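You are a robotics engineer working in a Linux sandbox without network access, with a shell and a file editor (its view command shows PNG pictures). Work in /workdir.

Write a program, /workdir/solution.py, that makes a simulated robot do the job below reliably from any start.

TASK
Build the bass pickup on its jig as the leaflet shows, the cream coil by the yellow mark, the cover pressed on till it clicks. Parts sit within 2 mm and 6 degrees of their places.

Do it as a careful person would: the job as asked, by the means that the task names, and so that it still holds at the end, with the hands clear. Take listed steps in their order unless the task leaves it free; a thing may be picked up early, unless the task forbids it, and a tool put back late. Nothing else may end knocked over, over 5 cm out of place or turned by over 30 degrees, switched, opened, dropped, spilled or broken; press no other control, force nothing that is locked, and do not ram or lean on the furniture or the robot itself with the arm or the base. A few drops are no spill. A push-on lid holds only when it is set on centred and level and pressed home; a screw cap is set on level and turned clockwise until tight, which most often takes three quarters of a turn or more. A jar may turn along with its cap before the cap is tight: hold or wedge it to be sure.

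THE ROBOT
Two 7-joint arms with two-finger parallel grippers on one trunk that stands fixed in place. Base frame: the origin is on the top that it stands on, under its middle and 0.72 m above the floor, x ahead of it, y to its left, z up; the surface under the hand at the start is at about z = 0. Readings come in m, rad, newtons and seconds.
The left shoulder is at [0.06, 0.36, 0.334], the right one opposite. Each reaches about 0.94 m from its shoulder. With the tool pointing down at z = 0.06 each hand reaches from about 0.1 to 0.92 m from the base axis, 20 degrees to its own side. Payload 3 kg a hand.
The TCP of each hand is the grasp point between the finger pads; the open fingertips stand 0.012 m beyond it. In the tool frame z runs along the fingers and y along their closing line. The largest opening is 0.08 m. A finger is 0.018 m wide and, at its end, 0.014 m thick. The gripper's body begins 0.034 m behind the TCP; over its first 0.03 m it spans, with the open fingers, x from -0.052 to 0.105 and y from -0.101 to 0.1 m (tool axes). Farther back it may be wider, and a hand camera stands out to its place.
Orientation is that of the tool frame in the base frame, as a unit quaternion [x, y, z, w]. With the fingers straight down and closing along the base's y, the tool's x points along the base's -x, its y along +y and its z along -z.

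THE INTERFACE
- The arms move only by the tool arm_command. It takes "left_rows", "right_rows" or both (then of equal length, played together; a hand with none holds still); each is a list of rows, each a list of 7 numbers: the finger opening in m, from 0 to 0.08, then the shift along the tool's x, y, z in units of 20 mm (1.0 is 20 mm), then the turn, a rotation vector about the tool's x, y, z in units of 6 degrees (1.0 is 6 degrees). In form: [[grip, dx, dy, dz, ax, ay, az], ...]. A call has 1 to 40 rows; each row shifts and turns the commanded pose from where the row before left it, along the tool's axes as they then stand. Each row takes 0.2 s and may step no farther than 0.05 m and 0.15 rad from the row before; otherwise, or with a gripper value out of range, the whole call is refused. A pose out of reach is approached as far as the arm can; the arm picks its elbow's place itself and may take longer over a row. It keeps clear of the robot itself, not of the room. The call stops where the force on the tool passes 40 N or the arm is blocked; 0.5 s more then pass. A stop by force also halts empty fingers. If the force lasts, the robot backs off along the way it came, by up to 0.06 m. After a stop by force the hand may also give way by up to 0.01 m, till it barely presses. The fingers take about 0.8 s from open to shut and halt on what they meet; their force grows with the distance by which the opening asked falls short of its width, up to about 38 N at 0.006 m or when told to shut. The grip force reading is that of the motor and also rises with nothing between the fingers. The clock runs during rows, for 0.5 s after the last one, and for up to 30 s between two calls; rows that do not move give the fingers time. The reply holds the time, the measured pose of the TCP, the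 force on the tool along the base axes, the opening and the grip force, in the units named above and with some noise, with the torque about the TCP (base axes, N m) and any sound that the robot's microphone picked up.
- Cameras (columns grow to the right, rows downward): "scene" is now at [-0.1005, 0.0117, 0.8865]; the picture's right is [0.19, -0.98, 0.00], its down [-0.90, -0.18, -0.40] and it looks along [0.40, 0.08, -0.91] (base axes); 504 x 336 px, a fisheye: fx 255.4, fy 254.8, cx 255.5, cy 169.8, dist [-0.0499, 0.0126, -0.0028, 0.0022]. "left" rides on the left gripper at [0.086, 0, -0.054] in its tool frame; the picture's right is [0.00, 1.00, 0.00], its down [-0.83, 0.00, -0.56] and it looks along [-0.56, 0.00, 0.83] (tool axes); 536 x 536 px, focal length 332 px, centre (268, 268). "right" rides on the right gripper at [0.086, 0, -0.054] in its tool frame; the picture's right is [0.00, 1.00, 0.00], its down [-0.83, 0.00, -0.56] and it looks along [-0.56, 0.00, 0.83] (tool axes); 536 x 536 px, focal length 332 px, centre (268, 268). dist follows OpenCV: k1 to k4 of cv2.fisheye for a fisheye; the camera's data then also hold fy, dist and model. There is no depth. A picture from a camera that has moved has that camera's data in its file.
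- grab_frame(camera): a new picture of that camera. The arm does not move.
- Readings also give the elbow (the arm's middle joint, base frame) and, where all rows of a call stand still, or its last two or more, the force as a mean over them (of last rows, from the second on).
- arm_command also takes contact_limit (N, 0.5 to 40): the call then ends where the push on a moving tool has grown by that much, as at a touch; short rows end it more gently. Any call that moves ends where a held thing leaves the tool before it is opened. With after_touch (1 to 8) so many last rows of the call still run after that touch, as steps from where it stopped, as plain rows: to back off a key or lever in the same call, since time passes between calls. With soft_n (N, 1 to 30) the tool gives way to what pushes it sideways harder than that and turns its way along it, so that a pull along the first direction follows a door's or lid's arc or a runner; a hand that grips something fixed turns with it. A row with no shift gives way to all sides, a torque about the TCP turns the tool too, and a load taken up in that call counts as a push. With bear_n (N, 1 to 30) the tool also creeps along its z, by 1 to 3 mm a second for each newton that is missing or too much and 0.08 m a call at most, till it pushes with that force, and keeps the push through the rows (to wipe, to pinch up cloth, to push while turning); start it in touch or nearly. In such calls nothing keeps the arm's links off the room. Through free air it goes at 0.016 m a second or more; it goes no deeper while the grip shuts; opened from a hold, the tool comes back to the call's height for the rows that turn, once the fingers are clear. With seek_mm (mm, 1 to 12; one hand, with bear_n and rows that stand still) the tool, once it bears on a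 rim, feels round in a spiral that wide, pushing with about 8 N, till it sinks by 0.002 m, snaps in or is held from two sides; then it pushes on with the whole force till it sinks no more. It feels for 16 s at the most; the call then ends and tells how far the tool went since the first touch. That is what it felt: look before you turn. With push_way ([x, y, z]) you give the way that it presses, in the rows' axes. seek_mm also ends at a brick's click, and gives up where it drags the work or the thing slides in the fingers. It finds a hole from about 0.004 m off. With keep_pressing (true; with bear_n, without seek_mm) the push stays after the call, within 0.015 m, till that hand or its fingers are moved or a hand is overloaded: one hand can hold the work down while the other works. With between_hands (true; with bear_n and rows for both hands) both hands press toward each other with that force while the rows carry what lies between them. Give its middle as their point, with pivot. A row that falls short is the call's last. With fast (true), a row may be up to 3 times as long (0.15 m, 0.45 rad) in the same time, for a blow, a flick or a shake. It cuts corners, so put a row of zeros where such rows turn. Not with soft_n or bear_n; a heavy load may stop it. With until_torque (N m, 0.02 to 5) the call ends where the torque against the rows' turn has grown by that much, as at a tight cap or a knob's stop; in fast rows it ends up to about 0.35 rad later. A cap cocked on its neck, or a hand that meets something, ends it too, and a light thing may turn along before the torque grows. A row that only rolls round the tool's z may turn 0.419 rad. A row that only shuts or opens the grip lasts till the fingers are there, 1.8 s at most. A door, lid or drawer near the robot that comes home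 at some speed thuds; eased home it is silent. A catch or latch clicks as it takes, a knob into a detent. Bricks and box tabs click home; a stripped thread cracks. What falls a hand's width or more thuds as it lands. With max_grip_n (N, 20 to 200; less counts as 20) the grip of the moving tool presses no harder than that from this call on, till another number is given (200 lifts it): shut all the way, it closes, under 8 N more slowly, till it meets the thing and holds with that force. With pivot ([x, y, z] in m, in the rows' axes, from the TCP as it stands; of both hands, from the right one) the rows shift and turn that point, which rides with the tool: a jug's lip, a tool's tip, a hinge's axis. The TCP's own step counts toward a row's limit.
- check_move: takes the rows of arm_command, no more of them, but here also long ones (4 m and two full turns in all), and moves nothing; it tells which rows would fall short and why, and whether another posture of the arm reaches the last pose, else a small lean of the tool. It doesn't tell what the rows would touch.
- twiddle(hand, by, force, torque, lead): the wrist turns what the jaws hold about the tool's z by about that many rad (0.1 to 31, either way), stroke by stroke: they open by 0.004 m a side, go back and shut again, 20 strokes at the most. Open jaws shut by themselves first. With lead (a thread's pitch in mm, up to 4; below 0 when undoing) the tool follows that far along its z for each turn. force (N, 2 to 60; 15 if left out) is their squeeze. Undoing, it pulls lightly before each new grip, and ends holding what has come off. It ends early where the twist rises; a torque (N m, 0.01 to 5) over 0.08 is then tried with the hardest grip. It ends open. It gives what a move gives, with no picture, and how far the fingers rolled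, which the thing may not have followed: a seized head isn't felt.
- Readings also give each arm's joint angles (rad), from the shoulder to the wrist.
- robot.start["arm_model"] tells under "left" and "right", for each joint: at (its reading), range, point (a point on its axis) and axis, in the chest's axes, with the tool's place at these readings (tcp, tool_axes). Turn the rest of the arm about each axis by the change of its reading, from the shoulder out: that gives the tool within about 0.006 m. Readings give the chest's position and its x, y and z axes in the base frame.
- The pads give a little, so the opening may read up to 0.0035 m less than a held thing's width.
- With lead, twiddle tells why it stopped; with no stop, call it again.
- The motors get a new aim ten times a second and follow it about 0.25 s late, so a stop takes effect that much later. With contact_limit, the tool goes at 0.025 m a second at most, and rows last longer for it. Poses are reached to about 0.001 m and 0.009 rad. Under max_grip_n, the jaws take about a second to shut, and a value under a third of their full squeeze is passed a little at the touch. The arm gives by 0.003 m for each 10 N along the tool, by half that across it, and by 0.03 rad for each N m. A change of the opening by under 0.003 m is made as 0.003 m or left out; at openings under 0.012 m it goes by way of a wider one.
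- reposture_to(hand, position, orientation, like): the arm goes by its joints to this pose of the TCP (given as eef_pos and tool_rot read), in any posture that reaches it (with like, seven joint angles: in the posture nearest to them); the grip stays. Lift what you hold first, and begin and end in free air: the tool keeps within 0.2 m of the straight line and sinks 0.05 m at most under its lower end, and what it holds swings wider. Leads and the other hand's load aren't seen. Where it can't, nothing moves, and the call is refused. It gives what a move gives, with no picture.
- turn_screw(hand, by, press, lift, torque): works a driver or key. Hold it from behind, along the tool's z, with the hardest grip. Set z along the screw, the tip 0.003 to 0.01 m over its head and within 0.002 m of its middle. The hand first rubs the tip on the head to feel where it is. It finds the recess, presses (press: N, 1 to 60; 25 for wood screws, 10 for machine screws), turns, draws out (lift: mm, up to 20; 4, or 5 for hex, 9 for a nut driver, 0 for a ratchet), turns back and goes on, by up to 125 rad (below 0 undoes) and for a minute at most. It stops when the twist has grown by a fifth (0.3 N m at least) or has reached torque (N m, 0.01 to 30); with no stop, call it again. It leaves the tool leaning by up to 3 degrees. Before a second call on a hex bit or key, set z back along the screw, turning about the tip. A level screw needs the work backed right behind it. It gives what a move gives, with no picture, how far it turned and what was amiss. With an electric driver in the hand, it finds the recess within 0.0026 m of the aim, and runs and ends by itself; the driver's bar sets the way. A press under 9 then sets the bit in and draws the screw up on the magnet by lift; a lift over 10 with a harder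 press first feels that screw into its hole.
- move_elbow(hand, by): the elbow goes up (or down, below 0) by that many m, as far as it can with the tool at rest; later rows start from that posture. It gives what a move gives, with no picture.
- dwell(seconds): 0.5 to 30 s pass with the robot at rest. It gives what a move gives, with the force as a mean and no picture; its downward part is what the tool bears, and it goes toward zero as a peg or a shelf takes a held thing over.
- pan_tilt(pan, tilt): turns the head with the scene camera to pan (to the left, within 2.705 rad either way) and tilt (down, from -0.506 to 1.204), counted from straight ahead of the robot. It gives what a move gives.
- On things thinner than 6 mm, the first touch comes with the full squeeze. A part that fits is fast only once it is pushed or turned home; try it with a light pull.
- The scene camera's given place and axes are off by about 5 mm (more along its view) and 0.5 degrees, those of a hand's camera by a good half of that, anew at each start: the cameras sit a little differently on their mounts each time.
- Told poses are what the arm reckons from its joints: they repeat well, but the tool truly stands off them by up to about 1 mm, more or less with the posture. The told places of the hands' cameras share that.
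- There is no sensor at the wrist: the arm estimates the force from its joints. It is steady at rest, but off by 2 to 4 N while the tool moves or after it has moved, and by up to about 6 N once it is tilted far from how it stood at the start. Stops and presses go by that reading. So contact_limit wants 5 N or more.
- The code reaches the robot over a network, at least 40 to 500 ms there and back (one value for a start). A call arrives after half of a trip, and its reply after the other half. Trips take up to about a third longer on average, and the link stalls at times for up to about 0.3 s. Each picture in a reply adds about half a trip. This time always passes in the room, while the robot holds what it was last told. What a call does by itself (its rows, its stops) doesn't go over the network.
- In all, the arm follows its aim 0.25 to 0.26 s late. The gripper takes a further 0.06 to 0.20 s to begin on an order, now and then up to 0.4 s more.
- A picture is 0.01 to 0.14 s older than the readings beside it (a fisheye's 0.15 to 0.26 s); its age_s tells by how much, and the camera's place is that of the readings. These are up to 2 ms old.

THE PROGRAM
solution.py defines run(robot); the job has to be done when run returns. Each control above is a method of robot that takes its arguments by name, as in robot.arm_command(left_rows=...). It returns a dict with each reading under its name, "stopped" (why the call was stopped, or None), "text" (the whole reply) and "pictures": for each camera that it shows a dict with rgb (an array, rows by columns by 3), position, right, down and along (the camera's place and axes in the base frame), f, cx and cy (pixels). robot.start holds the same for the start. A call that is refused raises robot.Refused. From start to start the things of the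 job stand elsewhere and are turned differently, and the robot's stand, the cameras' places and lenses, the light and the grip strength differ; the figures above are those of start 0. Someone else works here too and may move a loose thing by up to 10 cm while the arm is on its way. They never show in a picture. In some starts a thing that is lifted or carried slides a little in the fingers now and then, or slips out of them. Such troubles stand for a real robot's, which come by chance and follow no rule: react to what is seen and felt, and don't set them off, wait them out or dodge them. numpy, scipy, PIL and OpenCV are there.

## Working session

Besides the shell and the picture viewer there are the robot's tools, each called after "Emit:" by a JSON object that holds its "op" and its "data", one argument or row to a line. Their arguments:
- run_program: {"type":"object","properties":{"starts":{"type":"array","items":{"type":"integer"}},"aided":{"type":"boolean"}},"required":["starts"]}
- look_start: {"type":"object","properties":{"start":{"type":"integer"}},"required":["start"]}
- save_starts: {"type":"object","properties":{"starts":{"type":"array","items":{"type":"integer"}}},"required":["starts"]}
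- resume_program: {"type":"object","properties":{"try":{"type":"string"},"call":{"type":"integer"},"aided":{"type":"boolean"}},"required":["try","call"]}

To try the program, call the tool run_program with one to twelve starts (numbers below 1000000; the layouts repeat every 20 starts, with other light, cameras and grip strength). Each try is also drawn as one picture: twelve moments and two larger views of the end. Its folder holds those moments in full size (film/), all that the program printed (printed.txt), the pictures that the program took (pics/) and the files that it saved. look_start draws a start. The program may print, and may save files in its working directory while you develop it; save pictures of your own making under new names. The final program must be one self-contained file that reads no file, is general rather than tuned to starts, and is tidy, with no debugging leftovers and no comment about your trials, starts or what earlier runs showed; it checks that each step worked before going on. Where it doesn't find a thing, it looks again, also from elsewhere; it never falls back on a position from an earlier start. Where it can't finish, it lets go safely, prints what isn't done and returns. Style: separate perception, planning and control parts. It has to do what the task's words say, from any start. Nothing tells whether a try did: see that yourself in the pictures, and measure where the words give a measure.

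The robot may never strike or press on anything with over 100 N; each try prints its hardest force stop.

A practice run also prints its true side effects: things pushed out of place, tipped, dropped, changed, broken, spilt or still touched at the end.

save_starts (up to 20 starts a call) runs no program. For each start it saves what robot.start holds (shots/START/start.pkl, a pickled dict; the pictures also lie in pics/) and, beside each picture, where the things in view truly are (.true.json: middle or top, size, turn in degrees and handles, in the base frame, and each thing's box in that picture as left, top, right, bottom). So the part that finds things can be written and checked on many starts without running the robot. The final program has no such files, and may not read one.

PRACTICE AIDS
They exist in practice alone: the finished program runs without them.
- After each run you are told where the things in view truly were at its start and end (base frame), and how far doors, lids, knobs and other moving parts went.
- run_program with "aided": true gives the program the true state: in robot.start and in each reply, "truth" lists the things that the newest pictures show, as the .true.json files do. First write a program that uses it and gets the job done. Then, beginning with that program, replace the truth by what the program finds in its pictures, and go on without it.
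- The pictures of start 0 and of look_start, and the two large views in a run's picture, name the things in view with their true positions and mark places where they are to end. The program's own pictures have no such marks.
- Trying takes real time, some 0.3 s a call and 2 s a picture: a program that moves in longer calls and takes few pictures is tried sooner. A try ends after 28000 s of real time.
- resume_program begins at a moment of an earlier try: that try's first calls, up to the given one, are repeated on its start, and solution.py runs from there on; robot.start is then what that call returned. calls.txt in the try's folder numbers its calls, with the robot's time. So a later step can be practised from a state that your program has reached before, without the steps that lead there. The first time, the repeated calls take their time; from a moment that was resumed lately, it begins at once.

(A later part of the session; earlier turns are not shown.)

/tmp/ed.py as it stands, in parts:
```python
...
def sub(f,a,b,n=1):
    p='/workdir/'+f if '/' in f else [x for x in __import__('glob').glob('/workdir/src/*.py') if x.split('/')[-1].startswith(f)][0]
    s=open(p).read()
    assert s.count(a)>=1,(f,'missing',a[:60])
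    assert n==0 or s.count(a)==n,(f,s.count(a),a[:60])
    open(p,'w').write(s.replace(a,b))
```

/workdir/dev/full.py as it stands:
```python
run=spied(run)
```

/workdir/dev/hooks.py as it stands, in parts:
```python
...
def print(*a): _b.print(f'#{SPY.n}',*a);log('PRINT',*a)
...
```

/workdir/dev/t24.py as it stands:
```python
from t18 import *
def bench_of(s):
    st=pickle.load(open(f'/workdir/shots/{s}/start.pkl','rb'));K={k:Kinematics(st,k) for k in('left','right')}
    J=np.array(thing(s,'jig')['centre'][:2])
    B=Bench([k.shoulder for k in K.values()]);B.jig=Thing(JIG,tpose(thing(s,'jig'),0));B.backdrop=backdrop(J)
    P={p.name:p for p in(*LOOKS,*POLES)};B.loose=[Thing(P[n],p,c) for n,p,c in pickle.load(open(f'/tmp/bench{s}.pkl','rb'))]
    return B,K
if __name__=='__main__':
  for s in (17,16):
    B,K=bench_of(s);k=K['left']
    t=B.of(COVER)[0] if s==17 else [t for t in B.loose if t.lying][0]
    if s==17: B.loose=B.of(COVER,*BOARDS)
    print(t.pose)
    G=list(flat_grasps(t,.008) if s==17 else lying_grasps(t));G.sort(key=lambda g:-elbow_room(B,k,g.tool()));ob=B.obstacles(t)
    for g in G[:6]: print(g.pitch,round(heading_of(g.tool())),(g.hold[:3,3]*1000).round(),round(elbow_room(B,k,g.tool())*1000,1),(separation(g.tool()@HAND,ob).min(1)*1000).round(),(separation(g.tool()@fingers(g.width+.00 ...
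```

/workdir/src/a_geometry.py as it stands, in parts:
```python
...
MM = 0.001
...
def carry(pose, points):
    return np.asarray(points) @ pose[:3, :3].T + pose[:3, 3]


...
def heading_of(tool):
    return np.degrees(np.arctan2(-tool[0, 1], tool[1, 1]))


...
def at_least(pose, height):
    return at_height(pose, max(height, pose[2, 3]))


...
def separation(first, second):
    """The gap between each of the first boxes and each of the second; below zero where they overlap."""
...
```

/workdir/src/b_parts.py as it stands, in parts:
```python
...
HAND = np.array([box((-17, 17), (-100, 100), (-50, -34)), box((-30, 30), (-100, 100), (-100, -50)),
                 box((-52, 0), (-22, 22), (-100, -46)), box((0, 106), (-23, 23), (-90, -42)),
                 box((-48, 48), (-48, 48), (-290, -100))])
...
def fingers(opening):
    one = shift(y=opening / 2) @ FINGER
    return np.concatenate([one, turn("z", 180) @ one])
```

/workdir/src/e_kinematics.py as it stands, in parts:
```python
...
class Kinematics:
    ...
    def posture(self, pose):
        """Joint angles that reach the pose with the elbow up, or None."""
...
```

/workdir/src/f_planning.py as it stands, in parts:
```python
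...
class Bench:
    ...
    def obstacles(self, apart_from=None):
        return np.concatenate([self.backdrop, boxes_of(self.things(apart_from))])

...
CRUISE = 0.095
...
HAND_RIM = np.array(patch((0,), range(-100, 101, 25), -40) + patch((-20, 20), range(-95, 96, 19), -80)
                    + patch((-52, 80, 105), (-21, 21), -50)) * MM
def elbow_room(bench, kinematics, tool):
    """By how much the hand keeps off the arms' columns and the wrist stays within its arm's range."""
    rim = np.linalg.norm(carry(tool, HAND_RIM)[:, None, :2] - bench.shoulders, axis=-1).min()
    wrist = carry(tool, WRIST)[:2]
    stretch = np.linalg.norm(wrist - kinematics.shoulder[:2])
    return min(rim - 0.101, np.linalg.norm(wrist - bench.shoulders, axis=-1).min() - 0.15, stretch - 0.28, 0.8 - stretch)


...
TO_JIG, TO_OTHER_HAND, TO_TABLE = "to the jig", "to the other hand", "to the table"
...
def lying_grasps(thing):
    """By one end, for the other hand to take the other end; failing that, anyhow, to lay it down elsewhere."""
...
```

```bash
cd /workdir && cat src/h_task.py
```

```text
# ======================================================================== control: the job

PARKED = np.array([0.44, -0.2, -1.45, 2.5, 0.0, 0.4, 0.0])
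ATTEMPTS = 10


class Job:
    """Builds the pickup. One arm works at a time while the other stays parked beside the table."""

    def __init__(self, robot):
        self.robot = robot
        self.left, self.right = Arm(robot, "left"), Arm(robot, "right")
        self.arm = self.left
        self.bench = Bench([self.left.kinematics.shoulder, self.right.kinematics.shoulder])
        self.jig_seen_by = {}
        self.grasp = None

    @property
    def other(self):
        return self.right if self.arm is self.left else self.left

    # ---------------------------------------------------------------- getting about

    @property
    def cruise(self):
        """The height at which the hand, with what it may hold, passes over all things."""
        tops = [corners_of(part_box)[:, 2].max() for part_box in boxes_of(self.bench.things())]
        return max(CRUISE, max(tops) + 0.04)

    def rise(self):
        if self.arm.aim[2, 3] < self.cruise - 0.006:
            self.arm.move(at_least(self.arm.aim, self.cruise), stride=0.02)

    def reach(self, goal, *onward):
        """Goes to a pose by a way over the things, provided that the onward poses are in reach from there."""
        arm = self.arm
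        self.rise()
        arm.untwist()
        for route in routes(self.bench, arm.kinematics, arm.aim, at_least(goal, self.cruise)):
            if arm.can_follow([*route, goal, *onward]):
                *legs, last = (route[first:first + 20] for first in range(0, len(route), 20))
                for leg in legs:
                    arm.move(*leg)
                    arm.untwist()
                arm.move(*last, last[-1], goal)
                return True
        return False

    def go(self, goal):
        if not self.reach(goal):
            raise Setback(f"the {self.arm.side} arm found no way")

    @staticmethod
    def gateway(arm):
        """Two poses on an arm's way in from the side."""
        inward = arm.kinematics.inward
        return tool_down([0.385, -0.36 * inward, 0.12], 0), tool_down([0.29, -0.125 * inward, 0.12], 50 * inward)

    def park(self, arm):
        arm.reposture(arm.kinematics.forward(PARKED)[0], PARKED)
        arm.parked = True

    def leave(self):
        outer, inner = self.gateway(self.arm)
        self.go(inner)
        self.arm.reposture(outer)
        self.park(self.arm)

    def enter(self, arm):
        for pose in self.gateway(arm):
            arm.reposture(pose)
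        arm.parked = False

    def use(self, arm):
        """Makes an arm the working one."""
        if arm is not self.arm:
            self.leave()
            self.arm = arm
            if arm.parked:
                self.enter(arm)
        own = self.jig_seen_by.get(arm)
        if own is not None and mismatch(own, self.bench.jig.pose) < 3 * MM:
            self.bench.jig.pose = own
        else:
            self.measure_jig()

    # ---------------------------------------------------------------- looking

    def look_at_jig(self, view=None):
        """A view without the parts that hide the jig."""
        view, held = view or self.arm.look(), self.arm.held
        hiding = self.bench.fitted + ([Thing(held.part, view.tool @ held.pose)] if held else [])
        return view.without([part_box for thing in hiding for part_box in thing.boxes])

    def look_over(self, middle, half):
        """Takes views of an area until it is well covered."""
        arm, views = self.arm, []
        if not arm.held:
            arm.opening = WIDE_OPEN
        while len(views) < 6 and any(map(self.reach, itertools.islice(
                viewpoints(self.bench, arm.kinematics, arm.camera.mount, middle, half, views), 12))):
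            views.append(arm.look())
            yield views[-1]

    def find_jig(self, place):
        for middle in (place, *tiles_around(place)):
            for view in itertools.chain([self.arm.look()], self.look_over(middle, TILE)):
                jig = find_part([view], JIG, middle, TILE, [], [])
                if jig:
                    return jig
        raise Setback("the jig is nowhere to be seen")

    def measure_jig(self):
        """Measures the jig from several sides. The first time, that also calibrates the hand's camera."""
        arm, bench, camera = self.arm, self.bench, self.arm.camera
        sides = [(-50, 8), (0, 18), (0, 0)] if camera.calibrated else [(-90, 0), (0, 18), (90, 0), (0, 0)]
        for _ in range(4):
            views = [self.look_at_jig() for side in sides if self.reach(facing_jig(bench, arm.kinematics, *side))]
            if len(views) < 2:
                raise Setback(f"the jig is out of the {arm.side} arm's reach")
            if camera.calibrated:
                pose = match(views, JIG, bench.jig.pose, LEVEL_SLACK).pose
            else:
                pose = calibrate(camera, views, JIG.edges, shift(z=-bench.jig.pose[2, 3]) @ bench.jig.pose, leeway(5, 5, 0.3, 0, 0, 3))
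            if min(agreement([view], JIG.edges, pose) for view in views) > 0.3:
                if not camera.calibrated:
                    camera.grey, camera.calibrated = tint_at(views, carry(pose, JIG_GREY)), True
                self.jig_seen_by[arm] = bench.jig.pose = pose
                return
            if not camera.calibrated:
                camera.correction = np.eye(4)
            bench.jig = self.find_jig(bench.jig.place)
        raise Setback("the jig could not be measured")

    def jig_in_place(self, view):
        """Whether a view shows the jig where it is believed to be. A slight creep is followed."""
        believed = self.bench.jig.pose
        seen = match([self.look_at_jig(view)], JIG, believed, leeway(1, 1, 0, 0, 0, 0.7))
        if seen.score < 0.2 or mismatch(believed, seen.pose) > 1.3 * MM:
            return False
        self.jig_seen_by[self.arm] = self.bench.jig.pose = believed @ nudge(0.3 * step_of(inverse(believed) @ seen.pose))
        return True

    def survey(self, middle, half=TILE):
        """Takes stock of an area, with a closer look at doubtful finds."""
        if abs(middle[1]) > 0.1:
            self.use(self.right if middle[1] > 0 else self.left)
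        self.bench.take_stock(list(self.look_over(middle, half)), middle, half)
        for thing in self.bench.doubtful(margin=0.12):
            self.bench.take_stock(list(self.look_over(thing.place, SPOT)), thing.place, SPOT)
        for thing in self.bench.doubtful(margin=-0.05):
            self.bench.loose.remove(thing)

    def locate(self, part):
        """The loose things of a kind. If none is known, it looks where one was last and then farther afield."""
        bench = self.bench
        place = bench.last_seen.get(part, bench.jig.place)
        for middle, half in [(place, NEARBY), *((middle, TILE) for middle in tiles_around(place))]:
            if not bench.of(part):
                self.survey(middle, half)
        if not bench.of(part):
            raise Impasse(f"no {part.name} is to be seen anywhere")
        return bench.of(part)

    # ---------------------------------------------------------------- taking and passing

    def approach(self, things, step, aside=False):
        """Brings the arm that has the best grasp over one of the things, and gives that grasp or None."""
        def best_cost(arm):
            best = next(grasps(self.bench, arm.kinematics, things, step, aside), None)
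            return best.cost + 2 * (arm is not self.arm) if best else np.inf

        costs = {arm: best_cost(arm) for arm in (self.left, self.right)}
        for arm in sorted((arm for arm in costs if costs[arm] < np.inf), key=costs.get):
            self.use(arm)
            self.rise()
            for grasp in itertools.islice(grasps(self.bench, arm.kinematics, things, step, aside), 30):
                arm.opening = grasp.opening
                if self.reach(at_least(grasp.tool(0.03), max(CRUISE, grasp.tool(0.07)[2, 3])), grasp.tool(0.03), grasp.tool()):
                    return grasp
        return None

    def miss(self, grasp, why):
        """Notes a grasp that came to nothing, and takes a fresh look at the place."""
        self.bench.misses.append((grasp.thing.place, grasp.tool()))
        self.bench.forget(grasp.thing)
        self.rise()
        self.survey(grasp.thing.place, NEARBY)
        raise Setback(f"the {grasp.thing.part.name} {why}")

    def take(self, grasp):
        """Closes in on a thing with two looks at it, grips it and lifts it."""
        arm, thing, views = self.arm, grasp.thing, []
        for back in (0.03, 0.0):
            views.append(arm.look())
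            seen = second_look(views, thing)
            if seen:
                thing.pose = seen.pose
            elif not self.bench.misses_at(thing):
                self.miss(grasp, "is not where it was")
            if arm.feel(grasp.tool(back), stride=0.005 if back else 0.003) > 2.5 * MM:
                self.miss(grasp, "has something in the fingers' way")
        arm.grip(0.0)
        excess = arm.gap - grasp.width
        if not -3.5 * MM < excess < (1.5 if thing.part in POLES else 6) * MM:
            arm.grip(max(grasp.opening, arm.gap + 4 * MM))
            self.miss(grasp, "did not come between the fingers")
        if excess > 0.5 * MM:
            grasp.onward = TO_TABLE
        held = inverse(arm.pose) @ thing.pose
        arm.held, self.grasp = Thing(thing.part, held if grasp.onward == TO_TABLE else squared(held)), grasp
        self.bench.forget(thing)
        arm.move(raised(arm.aim, 0.01), at_least(raised(arm.aim, 0.03), self.cruise), stride=0.02)

    def lay_down(self):
        """Puts what the hand holds on a free spot of the table. A part that stands on its side is tipped flat."""
        arm, held = self.arm, self.arm.held
        for spot in itertools.islice(free_spots(self.bench, arm.kinematics, held, self.grasp.pitch), 20):
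            if self.reach(raised(spot, 0.045), spot):
                arm.feel(raised(spot, -MM), stride=0.003)
                arm.aim = arm.pose
                laid = Thing(held.part, arm.pose @ held.pose)
                arm.grip(arm.gap + 0.012)
                self.bench.last_seen[held.part] = laid.place
                if laid.on_side:
                    by_its_top = at_height(arm.aim, arm.aim[2, 3] - lowest(arm.aim @ FINGER) + held.part.width - 3 * MM)
                    arm.move(by_its_top, by_its_top @ shift(y=0.02), stride=0.003)
                self.rise()
                return laid
        raise Setback("there is no free spot on the table")

    def hand_over(self, step):
        """Passes a pole piece that is held across to the other hand, which takes it by its free end."""
        giver, taker = self.arm, self.other
        meeting = tool_down([*HUB, 0.125], 90 * giver.kinematics.inward)
        self.go(meeting)
        try:
            giver.move(*glide(giver.kinematics, giver.aim, meeting @ turn("y", -45)))
            self.enter(taker)
            pitch = -self.grasp.pitch
            pole = Thing(step.part, giver.pose @ shift(*giver.held.pose[:3, 3]) @ turn("y", pitch - 90) @ turn("z", 180))
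            grasp = Grasp(pole, np.eye(4), pinch(0, 0, 2.5 * MM, pitch), pitch, step.part.width, TO_JIG, 0)
            taker.opening, views = 0.024, []
            for back in (0.045, 0.018):
                taker.move(*glide(taker.kinematics, taker.aim, grasp.tool(back)))
                views.append(taker.look())
            pole.pose = match(views, step.part, pole.pose, leeway(1.5, 1.5, 1.5, 0, 0, 0)).pose
            giver.move(giver.aim)
            if taker.feel(grasp.tool(), stride=0.002) > 3 * MM:
                raise Setback("the hands did not meet")
            taker.grip(0.0)
            if not -3.5 * MM < taker.gap - grasp.width < MM:
                taker.grip(0.024)
                raise Setback("the other hand got no hold")
            giver.grip(0.02)
            taker.held, self.grasp = Thing(step.part, squared(inverse(taker.pose) @ pole.pose)), grasp
        finally:
            self.part_hands(*((giver, taker) if taker.held else (taker, giver)))

    def part_hands(self, leaving, staying):
        """After a meeting of the hands, parks one arm and sets the other one upright."""
        if not leaving.parked:
            self.arm = leaving
            leaving.move(leaving.aim @ shift(z=-0.04), stride=0.02)
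            leaving.move(*glide(leaving.kinematics, leaving.aim, self.gateway(leaving)[1]))
            self.leave()
        self.arm = staying
        staying.move(*glide(staying.kinematics, staying.aim, tool_down(staying.aim[:3, 3], heading_of(staying.aim))))
        self.use(staying)

    def make_room(self, things):
        """Takes the nearest other part away from things that the hands can't get at."""
        def nearness(other):
            return min(separation(other.boxes, thing.boxes).min() for thing in things)

        steps = {step.part: step for step in leaflet()}
        neighbours = [other for other in self.bench.of(*steps) if other not in things and nearness(other) < 0.06]
        for other in sorted(neighbours, key=nearness):
            grasp = self.approach([other], steps[other.part], aside=True)
            if grasp:
                return grasp
        raise Setback(f"the hands can't get at the {things[0].part.name}")

    def fetch(self, step):
        """Gets a step's part into the working hand, ready for the jig. It may have to be laid elsewhere first."""
        for _ in range(4):
            things = self.locate(step.part)
            grasp = self.approach(things, step) or self.approach(things, step, aside=True) or self.make_room(things)
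            self.take(grasp)
            if grasp.onward == TO_OTHER_HAND:
                self.hand_over(step)
            if grasp.onward != TO_TABLE:
                return
            self.survey(self.lay_down().place, SPOT)
        raise Setback(f"the {step.part.name} won't come to hand")

    # ---------------------------------------------------------------- building

    def seat_pose(self, step):
        """The tool pose for letting go, and the pose above it in which the part clears the pins."""
        arm = self.arm
        goal = letting_go(self.bench, arm.kinematics, step, arm.held.pose, self.bench.obstacles())
        if goal is None:
            raise Setback(f"the {step.part.name} can't go on the jig as it is held")
        return goal, raised(goal, PIN_TIPS + 0.01 - lowest(goal @ arm.held.boxes))

    def insert(self, step):
        """Lines the held part up by sight, lowers it by touch and lets it go."""
        arm = self.arm
        for attempt in range(4):
            self.go(self.seat_pose(step)[1])
            view = arm.look()
            arm.held = in_hand(view, arm.held)
            if not self.jig_in_place(view):
                self.measure_jig()
                self.go(self.seat_pose(step)[1])
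            goal, above = self.seat_pose(step)
            arm.move(above)
            deepest, highest = goal[2, 3] - 1.2 * MM, goal[2, 3] + (1.2 if step.part is BAR else 2.5) * MM
            arm.feel(at_height(goal, deepest), stride=0.002)
            if arm.pose[2, 3] > highest and (attempt or step.part in POLES):
                arm.follow([arm.aim] * 3, bear_n=TOUCH, seek_mm=3)
                arm.aim = arm.pose
                arm.feel(at_height(arm.aim, deepest), stride=0.002)
            if arm.pose[2, 3] < highest + 0.2 * MM * attempt:
                arm.move(at_height(arm.aim, arm.pose[2, 3] + 0.7 * MM))
                arm.let_go(step.release, sway=4 * MM if step.part is BAR else 0.0)
                self.rise()
                return
        raise Setback(f"the {step.part.name} won't go down to its seat")

    def inspect(self, step):
        """A step's part as it shows near its seat, posed in the seat's frame, or None."""
        arm, views = self.arm, []
        self.rise()
        arm.opening = WIDE_OPEN
        for side in [(0, 0)] if step.part in POLES else [(0, 0), (-60, 0)]:
            self.go(facing_jig(self.bench, arm.kinematics, *side))
            views.append(arm.look())
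        if not self.jig_in_place(views[0]):
            self.measure_jig()
            views = [arm.look()]
        seat = self.bench.jig.pose @ step.seat
        seen = on_seat(views, step.part, seat)
        return seen and Thing(step.part, inverse(seat) @ seen.pose, seen.score)

    def over_part(self, step, along=0.0):
        """The tool pose with the fingertips on top of a seated part."""
        top = self.bench.jig.pose @ step.seat @ shift(along, 0, step.part.top + FINGERTIP)
        return tool_down(top[:3, 3], heading_of(facing_jig(self.bench, self.arm.kinematics, 0, 0)))

    def seated(self, step):
        """Whether a step's part sits in its place. One that stands proud is nudged down."""
        for _ in range(2):
            seen = self.inspect(step)
            if not seen or np.linalg.norm(seen.place) > 2 * MM:
                return False
            if seen.pose[2, 3] < 1.5 * MM and angle(seen.pose, np.eye(4)) < 4:
                return True
            top = self.over_part(step, -0.1 * step.seat[0, 3])
            self.arm.grip(0.0)
            self.go(raised(top, 0.035))
            self.arm.feel(raised(top, -2 * MM), stride=0.002)
            if self.arm.pose[2, 3] < top[2, 3] + 1.2 * MM:
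                return True
        return False

    def fit(self, step):
        """Carries out one step of the leaflet, starting over after every setback."""
        released = None
        for _ in range(ATTEMPTS):
            try:
                if self.arm.held:
                    released = self.lay_down()
                if released:
                    if np.linalg.norm(released.place - self.bench.jig.place) < 0.1 and self.seated(step):
                        return
                    print(f"The {step.part.name} is not on its seat.")
                    self.bench.last_seen[released.part] = released.place
                    self.survey(released.place, NEARBY)
                    released = None
                self.fetch(step)
                self.insert(step)
                released = Thing(step.part, self.bench.jig.pose @ step.seat)
            except Setback as setback:
                print(f"Setback: {setback}.")
                if isinstance(setback, Slipped):
                    released = setback.thing
        raise Impasse(f"the {step.part.name} could not be fitted")

    def press_cover(self, step):
        """Presses on the cover, to both sides of the pole pieces, ever harder until it clicks."""
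        arm = self.arm
        for along in (0.0, -0.019, 0.019):
            top = self.over_part(step, along)
            arm.opening = 0.036
            self.go(raised(top, 0.012))
            arm.feel(raised(top, -MM), stride=MM)
            while "snap" not in arm.text and arm.force[2] < 33 and arm.aim[2, 3] > top[2, 3] - 0.014:
                arm.follow([raised(arm.aim, -MM)] * 3)
            if "snap" in arm.text:
                return
        raise Setback("the cover did not click")

    def begin(self):
        """Parks the right arm, finds the jig and takes stock on both sides of it."""
        self.right.move(shift(y=-0.1) @ self.right.aim)
        self.park(self.right)
        self.left.move(shift(-0.08, 0.06) @ self.left.aim)
        self.left.reposture(tool_down([*HUB + [-0.01, 0.05], 0.24], 0, 15))
        self.bench.jig = self.find_jig(HUB)
        self.bench.backdrop = backdrop(self.bench.jig.place)
        self.measure_jig()
        for side in (-1, 1):
            self.survey(self.bench.jig.place + [0, 0.24 * side])

    def build(self, steps):
        self.begin()
        for step in steps:
            self.fit(step)
            if step.part is COVER:
                self.press_cover(step)
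            self.bench.done.append(step)

    def finish(self):
        """Leaves the hands empty and clear of the work."""
        if self.arm.held:
            self.lay_down()
        self.arm.move(at_least(self.arm.aim, 0.15), stride=0.02)


def run(robot):
    job, steps = Job(robot), leaflet()
    for stage in (lambda: job.build(steps), job.finish):
        try:
            stage()
        except (Setback, Impasse, robot.Refused) as trouble:
            print(f"Stopped: {trouble}.")
    missing = [step.part.name for step in steps if step not in job.bench.done]
    print("Not done: " + ", ".join(missing) + "." if missing else "The pickup is built.")
```

```bash
cd /workdir && cat dev/b.sh dev/build.py dev/hooks.py dev/spy.py dev/inject.py dev/resume.py dev/lg.sh dev/lg2.sh dev/ed.py; cat dev/t22.py dev/t31.py
```

```text
#!/bin/sh
cd /workdir && python dev/build.py dev/spy.py dev/hooks.py ${1:-dev/full.py}
import sys,glob
s=''.join(open(f).read() for f in sorted(glob.glob('/workdir/src/*.py')))
for f in sys.argv[1:]: s+='\n'+open(f).read()
open('/workdir/solution.py','w').write(s.rstrip()+'\n')
compile(s,'solution.py','exec')
import builtins as _b
def print(*a): _b.print(f'#{SPY.n}',*a);log('PRINT',*a)
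def _truth_near(part,pose):
    T=[t for t in (SPY.truth or []) if part.name in t['name']]
    if not T: return ''
    c=carry(pose,[0,0,0 if part in POLES else part.height/2]) if part is not JIG else carry(pose,[0,0,.0265])
    t=min(T,key=lambda t:np.linalg.norm(c-t['centre']))
    return f"err {((c-t['centre'])*1000).round(1)} yaw {wrap(yaw_of(pose)-t['yaw'],180) if part not in POLES else 0:.1f} tilt {tilt_of(pose):.1f}/{t['tilt']}"
def _d(t): return t and f"{t.part.name} {(t.pose[:3,3]*1000).round(1)} s{t.score:.2f} {_truth_near(t.part,t.pose)}"
def _wrap(owner,name,before=None,after=None):
    f=owner[name] if isinstance(owner,dict) else getattr(owner,name)
    def g(*a,**k):
        if before: before(*a,**k)
        r=f(*a,**k)
        if after: after(r,*a,**k)
        return r
    if isinstance(owner,dict): owner[name]=g
    else: setattr(owner,name,g)
_G=globals();_last={}
_wrap(_G,'match',after=lambda r,*a:_last.update(prev=_last.get('m'),m=r))
_wrap(Job,'fit',before=lambda s,st:log('=====',st.part.name,st.seat[:3,3]*1000))
_wrap(Job,'take',before=lambda s,g:log('GRASP',s.arm.side,_d(g.thing),g.onward,'cost',round(g.cost,1),'open',round(g.opening*1000,1),'pitch',g.pitch,'hold',(g.hold[:3,3]*1000).round(),'head',round(heading_of(g.tool()))))
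_wrap(Job,'measure_jig',after=lambda r,s:log('JIG',s.arm.side,_d(s.bench.jig),fmt(s.arm.camera.correction)))
_wrap(Job,'survey',before=lambda s,*a:log('SURVEY',a))
_wrap(Job,'hand_over',before=lambda s,*a:log('HANDOVER'))
_wrap(Job,'lay_down',before=lambda s,*a:log('LAYDOWN'))
_wrap(Job,'jig_in_place',before=lambda s,v:_last.update(j=s.bench.jig.pose),after=lambda r,s,v:log('JIGCHECK',r,round(_last['m'].score,2),fmt(inverse(_last['j'])@_last['m'].pose)[[0,1,5]],_truth_near(JIG,s.bench.jig.pose)))
_wrap(Bench,'take_stock',after=lambda r,s,*a:log('STOCK',*[f"{t.part.name[:6]}{(t.pose[:3,3]*1000).round().astype(int).tolist()}t{tilt_of(t.pose):.0f}s{t.score:.2f}" for t in s.loose]))
_wrap(_G,'second_look',after=lambda r,v,t:log('SECOND',bool(r),round(agreement(v[-1:],t.part.edges,_last['m'].pose),2),fmt(inverse(t.pose)@_last['m'].pose),_truth_near(t.part,_last['m'].pose)))
_wrap(_G,'in_hand',after=lambda r,v,t:log('INHAND',round(_last['prev'].score,2),round(_last['m'].score,2),fmt(inverse(t.pose)@r.pose),'slid',fmt(inverse(v.tool@t.pose)@_last['m'].pose),_truth_near(t.part,v.tool@r.pose)))
_wrap(_G,'on_seat',after=lambda r,v,p,seat:log('SEAT',p.name,r and (round(r.score,2),fmt(inverse(seat)@r.pose)),tint_at(v,carry(seat,p.spots)).round(2),_truth_near(p,seat)))
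def _e(r,s,reply):
    if hasattr(s,'aim') and _LOG and _LOG[-1].startswith(f'  #{SPY.n} '): _LOG[-1]+=' e '+str(np.r_[(s.pose[:3,3]-s.aim[:3,3])*1000,fmt(inverse(s.aim)@s.pose)[3:]].round(1).tolist())
_wrap(Arm,'_read',after=_e)
def _save_state(s,step):
    b=s.bench
    st=dict(call=SPY.n,k=len(b.done),loose=[(t.part.name,t.pose,t.score) for t in b.loose],jig=b.jig.pose,backdrop=b.backdrop,arm=s.arm.side,last_seen={p.name:v for p,v in b.last_seen.items()},
      arms={a.side:dict(kin=a.kinematics.__dict__,cam=a.camera.__dict__,own={k:v for k,v in a.__dict__.items() if k not in('robot','kinematics','camera')},jig=s.jig_seen_by.get(a)) for a in (s.left,s.right)})
    _pk.dump(st,open(f'state{len(b.done)}.pkl','wb'))
_wrap(Job,'fit',before=_save_state)
import pickle as _pk, time as _tm, traceback as _tb
_LOG=[]
def log(*a):
    with np.printoptions(suppress=True,linewidth=200,precision=4): _LOG.append(' '.join(str(x) for x in a))
def fmt(T): s=step_of(T);return np.r_[s[:3]*1000,np.degrees(s[3:])].round(2)
class Spy:
    """dev only: logs calls, saves pictures"""
    def __init__(s,robot):
        s._r=robot;s.start=robot.start;s.Refused=robot.Refused;s.n=0;s.truth=robot.start.get('truth');s.last=robot.start
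    def __getattr__(s,name):
        f=getattr(s._r,name)
        def g(**k):
            s.n+=1
            try: r=f(**k)
            except s._r.Refused as e:
                log(f'  #{s.n}',name,'REFUSED',str(e)[:200]);raise
            if r.get('truth') is not None: s.truth=r['truth']
            if name=='grab_frame':
                c=k['camera'];d=dict(r['pictures'][c]);d['rgb']=cv2.imencode('.png',d['rgb'])[1]
                _pk.dump(dict(side=c,picture=d,pos=s.last.get(c+'_eef_pos'),gap=s.last.get(c+'_finger_gap'),truth=r.get('truth'),camera=(CAMS[c].mount,CAMS[c].correction,CAMS[c].grey) if c in CAMS else None),open(f'v{s.n:04d}.pkl','wb'))
                log(f'  #{s.n} PIC',c)
            elif name=='check_move': log(f'  #{s.n} check',r['text'][:150])
            else:
                s.last=r
                side=k.get('hand') or ('left' if 'left_rows' in k else 'right' if 'right_rows' in k else None)
                extra=[l for l in r['text'].splitlines() if l and not l.startswith(('left_','right_','time_s','chest','head pan','left joints','right joints','stopped'))]
                if side: log(f'  #{s.n}',name[:5],side[0],f"t={r['time_s']:.1f}",(np.array(r[side+'_eef_pos'])*1000).round(1),'F',r.get(side+'_mean force',r[side+'_contact_force']),'gap',round(r[side+'_finger_gap']*1000,1),r[side+'_finger_force'],{a:b for a,b in k.items() if a not in('left_rows','right_rows','hand','position','orientation','like')} or '','q',np.round(r[side+'_joint angles'],2).tolist(),(r['stopped'] or '')[:90],' | '.join(extra)[:300])
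                elif extra: log(f'  #{s.n}',name,' | '.join(extra)[:300])
            return r
        return g
CAMS={}
_arm_init=Arm.__init__
def _init(self,robot,side): _arm_init(self,robot,side);CAMS[side]=self.camera
Arm.__init__=_init
def spied(fn):
    def run(robot):
        global SPY
        _LOG.clear();CAMS.clear();t=_tm.process_time()
        SPY=Spy(robot)
        try: fn(SPY)
        except Exception: print(_tb.format_exc()[-900:]);log(_tb.format_exc())
        finally:
            log('cpu',_tm.process_time()-t,'calls',SPY.n)
            open('log.txt','w').write('\n'.join(_LOG)+'\n')
    return run
# dev only: drops parts on purpose near the jig
import random as _rnd
_INJ=dict(armed=False,left={})
DROPS={PLATE:2,BAR:2,CREAM:2,RED:2,SILVER:3,GOLD:3,COVER:2}
def _arm_it(s,step):
    n=_INJ['left'].setdefault(step.part,DROPS.get(step.part,0))
    _INJ['armed']=n>0 and (step.part not in POLES or _rnd.random()<0.6);_INJ['part']=step.part;_INJ['job']=s;_INJ['step']=step
_wrap(Job,'insert',before=_arm_it)
_follow=Arm.follow
def _f(self,poses,stride=0.04,**limits):
    if _INJ['armed'] and self.held and not limits:
        seat=(_INJ['job'].bench.jig.pose@_INJ['step'].seat)[:2,3]
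        if np.linalg.norm((poses[-1]@self.held.pose)[:2,3]-seat)<0.005:
            _INJ['armed']=False;_INJ['left'][_INJ['part']]-=1
            d=_rnd.uniform(0,0.10)
            k=next(i for i,p in enumerate(poses) if np.linalg.norm((p@self.held.pose)[:2,3]-seat)<d+0.005)
            rows=self._rows(poses[:k+2],stride,8)
            n=len(self._rows(poses[:k+1],stride,8))
            rows+=[[0]*7]*2
            for r in rows[n-_rnd.randint(0,1):]: r[0]=self.gap+0.008
            log('INJECT',_INJ['part'].name,round(d*1000))
            self.robot.arm_command(**{f"{self.side}_rows":rows})
            self.robot.arm_command(**{f"{self.side}_rows":[[self.gap+0.008,0,0,-1,0,0,0]]})
            r=dict(self.robot.arm_command(**{f"{self.side}_rows":[[0]*7]*3}));r['stopped']='injected'
            return self._read(r)
    return _follow(self,poses,stride,**limits)
Arm.follow=_f
def _tr(r,s,*a):
    p=_INJ.get('part')
    if p: log('TRUE',[(np.round(np.array(t['centre'])*1000).tolist(),t['yaw'],t['tilt']) for t in (SPY.truth or []) if p.name in t['name']])
_wrap(Bench,'take_stock',after=_tr)
_run0=run
def _run1(robot): _INJ.update(armed=False,left={},part=None);_run0(robot)
run=spied(_run1)
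"""python dev/resume.py RUN K LAST [extra.py]: builds a solution.py that goes on from step K up to step LAST (exclusive)"""
import sys,pickle,base64,os
run,k,last=sys.argv[1],int(sys.argv[2]),int(sys.argv[3])
raw=open(f'/workdir/runs/{run}/state{k}.pkl','rb').read()
open('/tmp/res.py','w').write(f'''
import base64 as _b64
def run(robot):
    st=_pk.loads(_b64.b64decode({base64.b64encode(raw)!r}))
    P={{p.name:p for p in (*LOOKS,*POLES)}}
    def mk(c,d): o=c.__new__(c);o.__dict__.update(d);return o
    arms={{}}
    def init(self,r,side):
        a=st['arms'][side];self.__dict__.update(a['own']);self.robot=r;self.kinematics=mk(Kinematics,a['kin']);self.camera=CAMS[side]=mk(Camera,a['cam']);arms[side]=self
    Arm.__init__=init
    job=Job(robot);steps=leaflet();b=job.bench
    job.arm=arms[st['arm']];job.jig_seen_by={{arms[s]:a['jig'] for s,a in st['arms'].items()}}
    b.jig=Thing(JIG,st['jig']);b.backdrop=st['backdrop'];b.loose=[Thing(P[n],p,c) for n,p,c in st['loose']];b.done=steps[:st['k']];b.last_seen={{P[n]:v for n,v in st['last_seen'].items()}}
    job.begin=lambda:None
    try: job.build(steps[st['k']:{last}])
    except (Setback,Impasse) as e: print('Stopped',e)
    job.finish()
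''')
os.system('cd /workdir && python dev/build.py dev/spy.py dev/hooks.py /tmp/res.py '+(' '.join(sys.argv[4:]) or 'dev/full.py'))
print('call',pickle.loads(raw)['call'])
#!/bin/sh
# key lines of a run's log
grep -v "^  #" /workdir/runs/$1/log.txt | sed 's/  */ /g; s/\[ /[/g; s/np.float64//g; s/array//g; s/ pole piece//g' | cut -c1-${2:-230}
#!/bin/sh
# recovery lines of a run's log; $2: name prefix in STOCK lines
/workdir/dev/lg.sh $1 2000 | python3 -c "
import sys,re
for l in sys.stdin:
    l=l.strip()
    if l.startswith('STOCK'): print('STOCK',*re.findall(r'(?:$2)[a-z ]*\[[^]]*\]t\d+s[\d.]+',l),end=' ')
    elif l.startswith(('TRUE','GRASP','PRINT S','INJECT','LAYD','HANDO','====','SECOND F','TOPP','SHOVE')): print(l[:170])
"
import sys
def sub(f,a,b,n=1):
    p='/workdir/'+f if '/' in f else [x for x in __import__('glob').glob('/workdir/src/*.py') if x.split('/')[-1].startswith(f)][0]
    s=open(p).read()
    assert s.count(a)>=1,(f,'missing',a[:60])
    assert n==0 or s.count(a)==n,(f,s.count(a),a[:60])
    open(p,'w').write(s.replace(a,b))
from t18 import *
import common
for s in range(20):
    st=pickle.load(open(f'/workdir/shots/{s}/start.pkl','rb'));K={k:Kinematics(st,k) for k in('left','right')}
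    J=np.array(thing(s,'jig')['centre'][:2]);cr,cl=greycam(s,'right'),greycam(s,'left')
    B=Bench([k.shoulder for k in K.values()]);B.jig=Thing(JIG,tpose(thing(s,'jig'),0));B.backdrop=backdrop(J)
    f=f'/tmp/bench{s}.pkl';P={p.name:p for p in(*LOOKS,*POLES)}
    try: B.loose=[Thing(P[n],p,c) for n,p,c in pickle.load(open(f,'rb'))]
    except FileNotFoundError:
        B.take_stock([view(s,n,cl) for n in('p0','p1','p3','p4','p5')],J-[0,.24],TILE);B.take_stock([view(s,n,cr) for n in('c0','c1','c2')],J+[0,.24],TILE)
        pickle.dump([(t.part.name,t.pose,t.score) for t in B.loose],open(f,'wb'))
    out=[len(B.loose)];cur='right';t0=time.time()
    for step in leaflet():
        for aside in(False,True):
            G={k:next(grasps(B,K[k],B.of(step.part),step,aside),None) for k in K};G={k:g for k,g in G.items() if g}
            if G: break
        if not G: out.append('NONE'+str((B.of(step.part)[0].place*1000).round()));B.forget(B.of(step.part)[0]);B.done.append(step);continue
        cur=min(G,key=lambda k:G[k].cost+2*(k!=cur));g=G[cur]
        out.append(f"{cur[0]}{g.cost:.0f}"+({TO_JIG:'',TO_TABLE:'T',TO_OTHER_HAND:'H'}[g.onward])+(f"(p{g.pitch},a{np.linalg.norm(g.hold[:2,3])*1000:.0f},o{(g.opening-g.width)*1000:.0f})" if g.cost>2.5 else ''))
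        B.forget(g.thing);B.done.append(step)
    print(s,*out,round(time.time()-t0),flush=True)
from t24 import *
B,K=bench_of(16)
for t in B.loose: print(t.part.name,fmt(t.pose))
t=[t for t in B.loose if t.lying][0];ob=B.obstacles(t)
print(carry(inverse(B.of(POLE_BOARD)[0].pose)@t.pose,[[0,0,-.011],[0,0,.011]])*1000)
for side in K:
    k=K[side]
    G=list(lying_grasps(t));G.sort(key=lambda g:-elbow_room(B,k,g.tool()))
    for g in [g for g in G if separation(g.tool()@fingers(g.width+g.slant+.003),ob).min()>-.003][:8]: print(side,g.pitch,round(heading_of(g.tool())),(g.hold[:3,3]*1000).round(),round(elbow_room(B,k,g.tool())*1000,1),(separation(g.tool()@HAND,ob).min(1)*1000).round(),(separation(g.tool()@fingers(g.width+g.slant+.003),ob[:-1]).min()*1000).round(1),k.posture(g.tool()) is not None,round(elbow_room(B,k,at_least(g.tool(.03),CRUISE))*1000,1))
```

```bash
cd /workdir/dev && python - <<'E'
from ed import sub
sub('f','TO_TABLE, 9) for along in (-10, 0, 10)]','TO_TABLE, 9) for along in (-10, -6, 0, 6, 10)]')
E
cd /workdir && python dev/build.py && cd dev && python t31.py && timeout 560 python t22.py
```

```text
pole board [ 219.51 -215.82   -0.     -0.      0.    -89.83]
coil board [275.46 274.72  -0.     0.     0.   -85.12]
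cover [ 219.65 -296.98    8.     -0.05    0.02    0.04]
red coil [346.1  144.47   5.58   8.87  -2.57  43.41]
cream coil [315.84 336.09   8.01   0.04  -0.03  94.55]
base plate [231.5  325.86  16.     0.04   0.    94.66]
ferrite bar [241.02 211.33  16.    -0.01  -0.    94.75]
silver pole piece [ 135.13 -240.88    4.79    0.     90.     -0.  ]
silver pole piece [ 172.83 -177.01   18.97   -0.      0.      0.  ]
silver pole piece [236.98 -83.08  11.02   0.    -0.     0.  ]
silver pole piece [ 263.93 -110.06   18.99    0.      0.      0.  ]
gold pole piece [ 185.85 -249.19   19.     -0.      0.     -0.  ]
gold pole piece [ 291.33 -172.01   10.98   -0.     -0.      0.  ]
gold pole piece [ 291.33 -215.19   10.98   -0.     -0.      0.  ]
gold pole piece [ 242.09 -222.31   19.03    0.     -0.      0.  ]
[[ 24.77 -95.46   4.79]
 [ 24.84 -73.46   4.79]]
left -24 -160 [ 3.  1. 11.] 8.0 [  9.  18.  28. -10.  57.] 2.8 True 8.0
left -24 180 [13. -0. 11.] 4.3 [ 9. 18. 27. -9. 57.] 2.0 True 4.3
left 32 0 [14.  0. 11.] 0.7 [ 5. 12.  7. 21. 44.] -1.0 True 0.7
left -24 180 [ 9. -0. 11.] 0.4 [ 9. 18. 27. -9. 57.] 5.7 True 0.4
left -16 -160 [ 2.  1. 10.] 0.1 [12. 24. 30. -3. 67.] 4.7 True 0.1
left 32 0 [10.  0. 11.] -0.3 [ 5. 12.  7. 21. 44.] 2.4 True -0.3
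left 32 0 [ 4.  0. 11.] -1.5 [ 5. 12.  7. 21. 44.] 7.4 True -1.5
left 24 0 [13.  0. 11.] -2.1 [ 9. 18.  7. 23. 57.] 2.0 True -2.1
right 32 20 [ 4.  1. 11.] -37.4 [ 5. 12. 10. 23. 44.] 2.8 False -37.4
right 32 0 [14.  0. 11.] -46.8 [ 5. 12.  7. 21. 44.] -1.0 False -46.8
right 32 0 [10.  0. 11.] -50.2 [ 5. 12.  7. 21. 44.] 2.4 False -50.2
right 32 0 [ 4.  0. 11.] -55.3 [ 5. 12.  7. 21. 44.] 7.4 False -55.3
right 32 0 [-2.  0. 11.] -60.4 [ 6. 12.  4. 26. 44.] 12.5 False -60.4
right -24 -160 [ 3.  1. 11.] -62.3 [  9.  18.  28. -10.  57.] 2.8 False -62.3
right 24 20 [ 3.  1. 11.] -62.3 [ 9. 18. 14. 26. 57.] 2.8 False -62.3
right 32 0 [-6.  0. 11.] -63.7 [ 9. 12.  2. 29. 44.] 15.7 False -63.7
0 15 r1 r0 r1 r0 r0 r0 l0 l4H(p0,a10,o14) l0 l0 l0 l0 l0 2
1 15 r1 r0 r0 r0 l0 l0 l1 l4H(p0,a10,o14) l0 l0 l0 l0 l1 2
2 15 r0 r0 r1 r1 r0 r0 l0 l1 l0 l0 l0 l3H(p0,a10,o14) l1 1
3 15 r0 r0 r1 r1 l0 l0 l0 l1 l0 l0 l0 l0 l1 1
4 15 r4(p0,a9,o14) r0 r2 r3(p0,a0,o14) r0 r0 l0 l0 l0 l0 l0 l0 l1 2
5 15 r4(p0,a18,o14) r0 r1 r0 r0 r0 l0 l1 l0 l0 l0 l4H(p8,a9,o14) l2 1
6 15 r2 r0 r6T(p0,a9,o14) r1 r0 r0 r2 r3(p12,a2,o14) r0 r0 l0 l0 l0 2
7 15 r3(p0,a9,o14) r0 r1 r3(p0,a0,o14) r0 l0 l0 l4H(p0,a10,o14) l0 l0 l0 l0 l1 1
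8 15 r2 r0 l1 l0 l0 l0 l0 l1 l0 l0 l0 l0 l1 2
9 15 r2 r0 r2 r0 r0 r0 l0 l4H(p0,a10,o14) l0 l0 l0 l0 l2 2
10 15 r0 r0 r1 r0 r0 r1 l0 l0 l0 l0 l0 l0 l1 2
11 15 r3(p-8,a19,o14) r0 r0 r0 r0 l0 l1 l3(p-12,a2,o14) l0 l0 l0 l0 l1 1
12 15 r0 r0 r1 r0 r0 r0 l0 l0 l0 l0 l0 l0 l0 1
13 15 r0 r0 r0 r2 r0 r0 l0 l2 l0 l0 l0 l0 l1 1
14 15 r3(p0,a9,o14) r0 r5T(p0,a9,o14) r4(p0,a0,o9) r0 r0 l0 l4H(p0,a10,o14) l0 l0 l4H(p0,a10,o14) l4H(p8,a9,o14) l0 1
15 15 r0 r0 r0 r1 r2 l0 l0 l0 l0 l0 l0 l0 l1 2
16 15 r7(p-24,a30,o14) r0 r0 r1 r0 r0 l0 NONE[ 135. -241.] l0 l0 l0 l1 l1 2
17 15 r0 r0 r1 r0 r0 l0 l0 l3H(p0,a10,o14) l0 l0 l0 l9H(p8,a9,o6) l11(p16,a38,o14) 2
18 15 r0 r0 r0 r1 r0 r2 l2 l8(p-12,a6,o9) l0 l0 l0 l0 l1 1
19 15 r4(p0,a18,o14) r0 r0 r5T(p0,a0,o14) r0 r0 l0 l0 l0 l0 l0 l0 l5(p24,a12,o14) 2
```

```bash
cd /workdir/dev && python - <<'E'
from ed import sub
sub('f','''    ways += [(skew, 0, across, 17 * MM, TO_TABLE, 11) for skew in (-20, 20)]
''','''    ways += [(skew, along, across, across + 0.37 * MM * abs(skew), TO_TABLE, 9 + abs(skew) / 10 + abs(along) / 5)
             for skew in (-20, -8, 8, 20) for along in (-5, 0, 5)]
''')
E
cd /workdir && python dev/build.py && cd dev && python t31.py | tail -17 | head -9 && sed -i 's/for s in range(20):/import sys\nfor s in map(int,sys.argv[1:]) if sys.argv[1:] else range(20):/' t22.py && timeout 560 python t22.py 16 17; cd /workdir; dev/b.sh
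```

```text
 [ 24.84 -73.46   4.79]]
left -24 -160 [ 8.  3. 11.] 12.0 [  9.  18.  28. -10.  57.] 0.0 True 12.0
left -24 -172 [ 8.  1. 11.] 11.5 [  9.  18.  27. -14.  57.] 3.4 True 11.5
left -24 -172 [ 3.  0. 11.] 8.1 [  9.  18.  27. -16.  57.] 8.0 True 8.1
left -24 -160 [ 3.  1. 11.] 8.0 [  9.  18.  28. -10.  57.] 2.9 True 8.0
left -24 180 [13. -0. 11.] 4.3 [ 9. 18. 27. -9. 57.] 2.0 True 4.3
left -24 -160 [-2. -1. 11.] 4.0 [  9.  18.  28. -10.  57.] 6.3 True 4.0
left -16 -160 [ 7.  2. 10.] 4.0 [12. 24. 29. -1. 67.] 0.2 True 4.0
left -24 -172 [-2. -0. 11.] 3.1 [  9.  18.  27. -16.  57.] 11.4 True 3.1
16 15 r7(p-24,a30,o14) r0 r0 r1 r0 r0 l0 NONE[ 135. -241.] l0 l0 l0 l1 l1 2
17 15 r0 r0 r1 r0 r0 l0 l0 l3H(p0,a10,o14) l0 l0 l0 l9H(p8,a9,o6) l11(p16,a38,o14) 2
```

```bash
cd /workdir/dev && cat > t32.py <<'E'
from t24 import *
B,K=bench_of(16)
t=[t for t in B.loose if t.lying][0];ob=B.obstacles(t)
k=K['left']
for g in lying_grasps(t):
  if g.pitch>=24 and abs(heading_of(g.tool()))<30:
    tool=g.tool();R=np.linalg.norm(carry(tool, HAND_RIM)[:, None, :2] - B.shoulders, axis=-1).min(1)
    print(g.pitch,round(heading_of(g.tool())),(g.hold[:3,3]*1000).round(),round(elbow_room(B,k,g.tool())*1000,1),(HAND_RIM[R.argmin()]*1000),(separation(g.tool()@HAND,ob).min(1)*1000).round(),(separation(g.tool()@fingers(g.width+g.slant+.003),ob[:-1]).min()*1000).round(1),k.posture(g.tool()) is not None,round(elbow_room(B,k,at_least(g.tool(.03),CRUISE))*1000,1))
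E
python t32.py
```

```text
24 0 [-7.  0. 11.] -15.0 [ 20. -95. -80.] [14. 18.  7. 35. 57.] 17.3 True -15.0
32 0 [-6.  0. 11.] -8.6 [   0. -100.  -40.] [ 9. 12.  2. 29. 44.] 15.7 True -8.6
24 0 [-3.  0. 11.] -11.2 [ 20. -95. -80.] [10. 18.  7. 32. 57.] 14.7 True -11.2
32 0 [-2.  0. 11.] -4.7 [   0. -100.  -40.] [ 6. 12.  4. 26. 44.] 12.5 True -4.7
24 0 [ 3.  0. 11.] -5.4 [ 20. -95. -80.] [ 9. 18.  7. 27. 57.] 10.1 True -5.4
32 0 [ 4.  0. 11.] -1.5 [105. -21. -50.] [ 5. 12.  7. 21. 44.] 7.4 True -1.5
24 0 [ 9.  0. 11.] -2.5 [105. -21. -50.] [ 9. 18.  7. 23. 57.] 5.7 True -2.5
32 0 [10.  0. 11.] -0.3 [105. -21. -50.] [ 5. 12.  7. 21. 44.] 2.4 True -0.3
24 0 [13.  0. 11.] -2.1 [105. -21. -50.] [ 9. 18.  7. 23. 57.] 2.0 True -2.1
32 0 [14.  0. 11.] 0.7 [105. -21. -50.] [ 5. 12.  7. 21. 44.] -1.0 True 0.7
24 -20 [-2.  1. 11.] -43.0 [   0. -100.  -40.] [12. 18.  6. 36. 57.] 8.6 True -43.0
32 -20 [-1.  0. 11.] -38.3 [   0. -100.  -40.] [12. 12. -4. 30. 44.] 7.8 True -38.3
24 -20 [ 3. -1. 11.] -39.1 [   0. -100.  -40.] [14. 18.  6. 31. 57.] 4.3 True -39.1
32 -20 [ 4. -1. 11.] -34.3 [   0. -100.  -40.] [ 9. 12. -4. 26. 44.] 3.9 True -34.3
24 -20 [ 8. -3. 11.] -35.0 [   0. -100.  -40.] [10. 18.  6. 27. 57.] -0.1 True -35.0
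32 -20 [ 9. -3. 11.] -30.1 [   0. -100.  -40.] [ 5. 12. -4. 22. 44.] -0.2 True -30.1
24 -8 [-2.  0. 11.] -23.4 [   0. -100.  -40.] [10. 18.  6. 32. 57.] 11.3 True -23.4
32 -8 [-1.  0. 11.] -17.9 [   0. -100.  -40.] [ 6. 11. -2. 27. 44.] 10.3 True -17.9
24 -8 [ 3. -0. 11.] -18.8 [   0. -100.  -40.] [10. 18.  6. 28. 57.] 8.5 True -18.8
32 -8 [ 4. -1. 11.] -13.2 [   0. -100.  -40.] [ 6. 12. -3. 23. 44.] 7.8 True -13.2
24 -8 [ 8. -1. 11.] -14.1 [ 20. -95. -80.] [ 9. 18.  6. 23. 57.] 4.0 True -14.1
32 -8 [ 9. -1. 11.] -8.4 [   0. -100.  -40.] [ 5. 12. -3. 21. 44.] 3.6 True -8.4
24 8 [-2. -0. 11.] -13.4 [105. -21. -50.] [ 9. 18. 10. 26. 57.] 11.4 True -13.4
32 8 [-1. -0. 11.] -10.2 [105. -21. -50.] [ 5. 12.  5. 21. 44.] 7.8 True -10.2
24 8 [ 3.  0. 11.] -12.5 [105. -21. -50.] [ 9. 18. 12. 23. 57.] 8.0 True -12.5
32 8 [ 4.  1. 11.] -8.6 [105. -21. -50.] [ 5. 12.  8. 21. 44.] 3.6 True -8.6
24 8 [ 8.  1. 11.] -11.4 [105. -21. -50.] [ 9. 18. 14. 23. 57.] 3.4 True -11.4
32 8 [ 9.  1. 11.] -6.7 [105. -21. -50.] [ 5. 12. 10. 21. 44.] -0.6 True -6.7
24 20 [-2. -1. 11.] -27.5 [105. -21. -50.] [ 9. 18. 12. 24. 57.] 6.3 True -27.5
32 20 [-1. -0. 11.] -20.0 [105. -21. -50.] [ 5. 12.  7. 23. 44.] 2.9 True -20.0
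24 20 [ 3.  1. 11.] -25.0 [105. -21. -50.] [ 9. 18. 14. 26. 57.] 2.9 True -25.0
32 20 [ 4.  1. 11.] -17.0 [105. -21. -50.] [ 5. 12. 10. 23. 44.] 2.9 True -17.0
24 20 [ 8.  3. 11.] -22.4 [105. -21. -50.] [ 9. 18. 16. 24. 57.] 0.0 True -22.4
32 20 [ 9.  3. 11.] -13.8 [105. -21. -50.] [ 5. 12. 11. 22. 44.] -0.1 True -13.8
```

```bash
cd /workdir/dev && python - <<'E'
from ed import sub
sub('f','rim - 0.101','rim - 0.098')
sub('f','8 * max(1 - room / 0.016, 0) ** 2','11 * max(1 - room / 0.019, 0) ** 2')
sub('f','''for skew in (-20, -8, 8, 20) for along''','''for skew in (-20, -10, -3, 3, 10, 20) for along''')
sub('f','elbow_room(bench, kinematics, tool) > 0.03 and','elbow_room(bench, kinematics, tool) > 0.033 and')
E
cd /workdir && python dev/build.py && cd dev && timeout 560 python t22.py 16 17 18 19 4 5; cd /workdir; dev/b.sh
```

```text
16 15 r7(p-24,a30,o14) r0 r0 r1 r0 r0 l0 l25T(p24,a9,o9) l0 l0 l0 l1 l1 1
17 15 r0 r0 r1 r0 r0 l0 l0 l3H(p0,a10,o14) l0 l0 l0 l9H(p8,a9,o6) l11(p16,a38,o14) 1
18 15 r0 r0 r0 r1 r0 r2 l2 l8(p-12,a6,o9) l0 l0 l0 l0 l1 1
19 15 r4(p0,a18,o14) r0 r0 r5T(p0,a0,o14) r0 r0 l0 l0 l0 l0 l0 l0 l5(p24,a12,o14) 1
4 15 r4(p0,a9,o14) r0 r2 r3(p0,a0,o14) r0 r0 l0 l0 l0 l0 l0 l0 l1 1
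5 15 r4(p0,a18,o14) r0 r1 r0 r0 r0 l0 l1 l0 l0 l0 l4H(p8,a9,o14) l2 1
```

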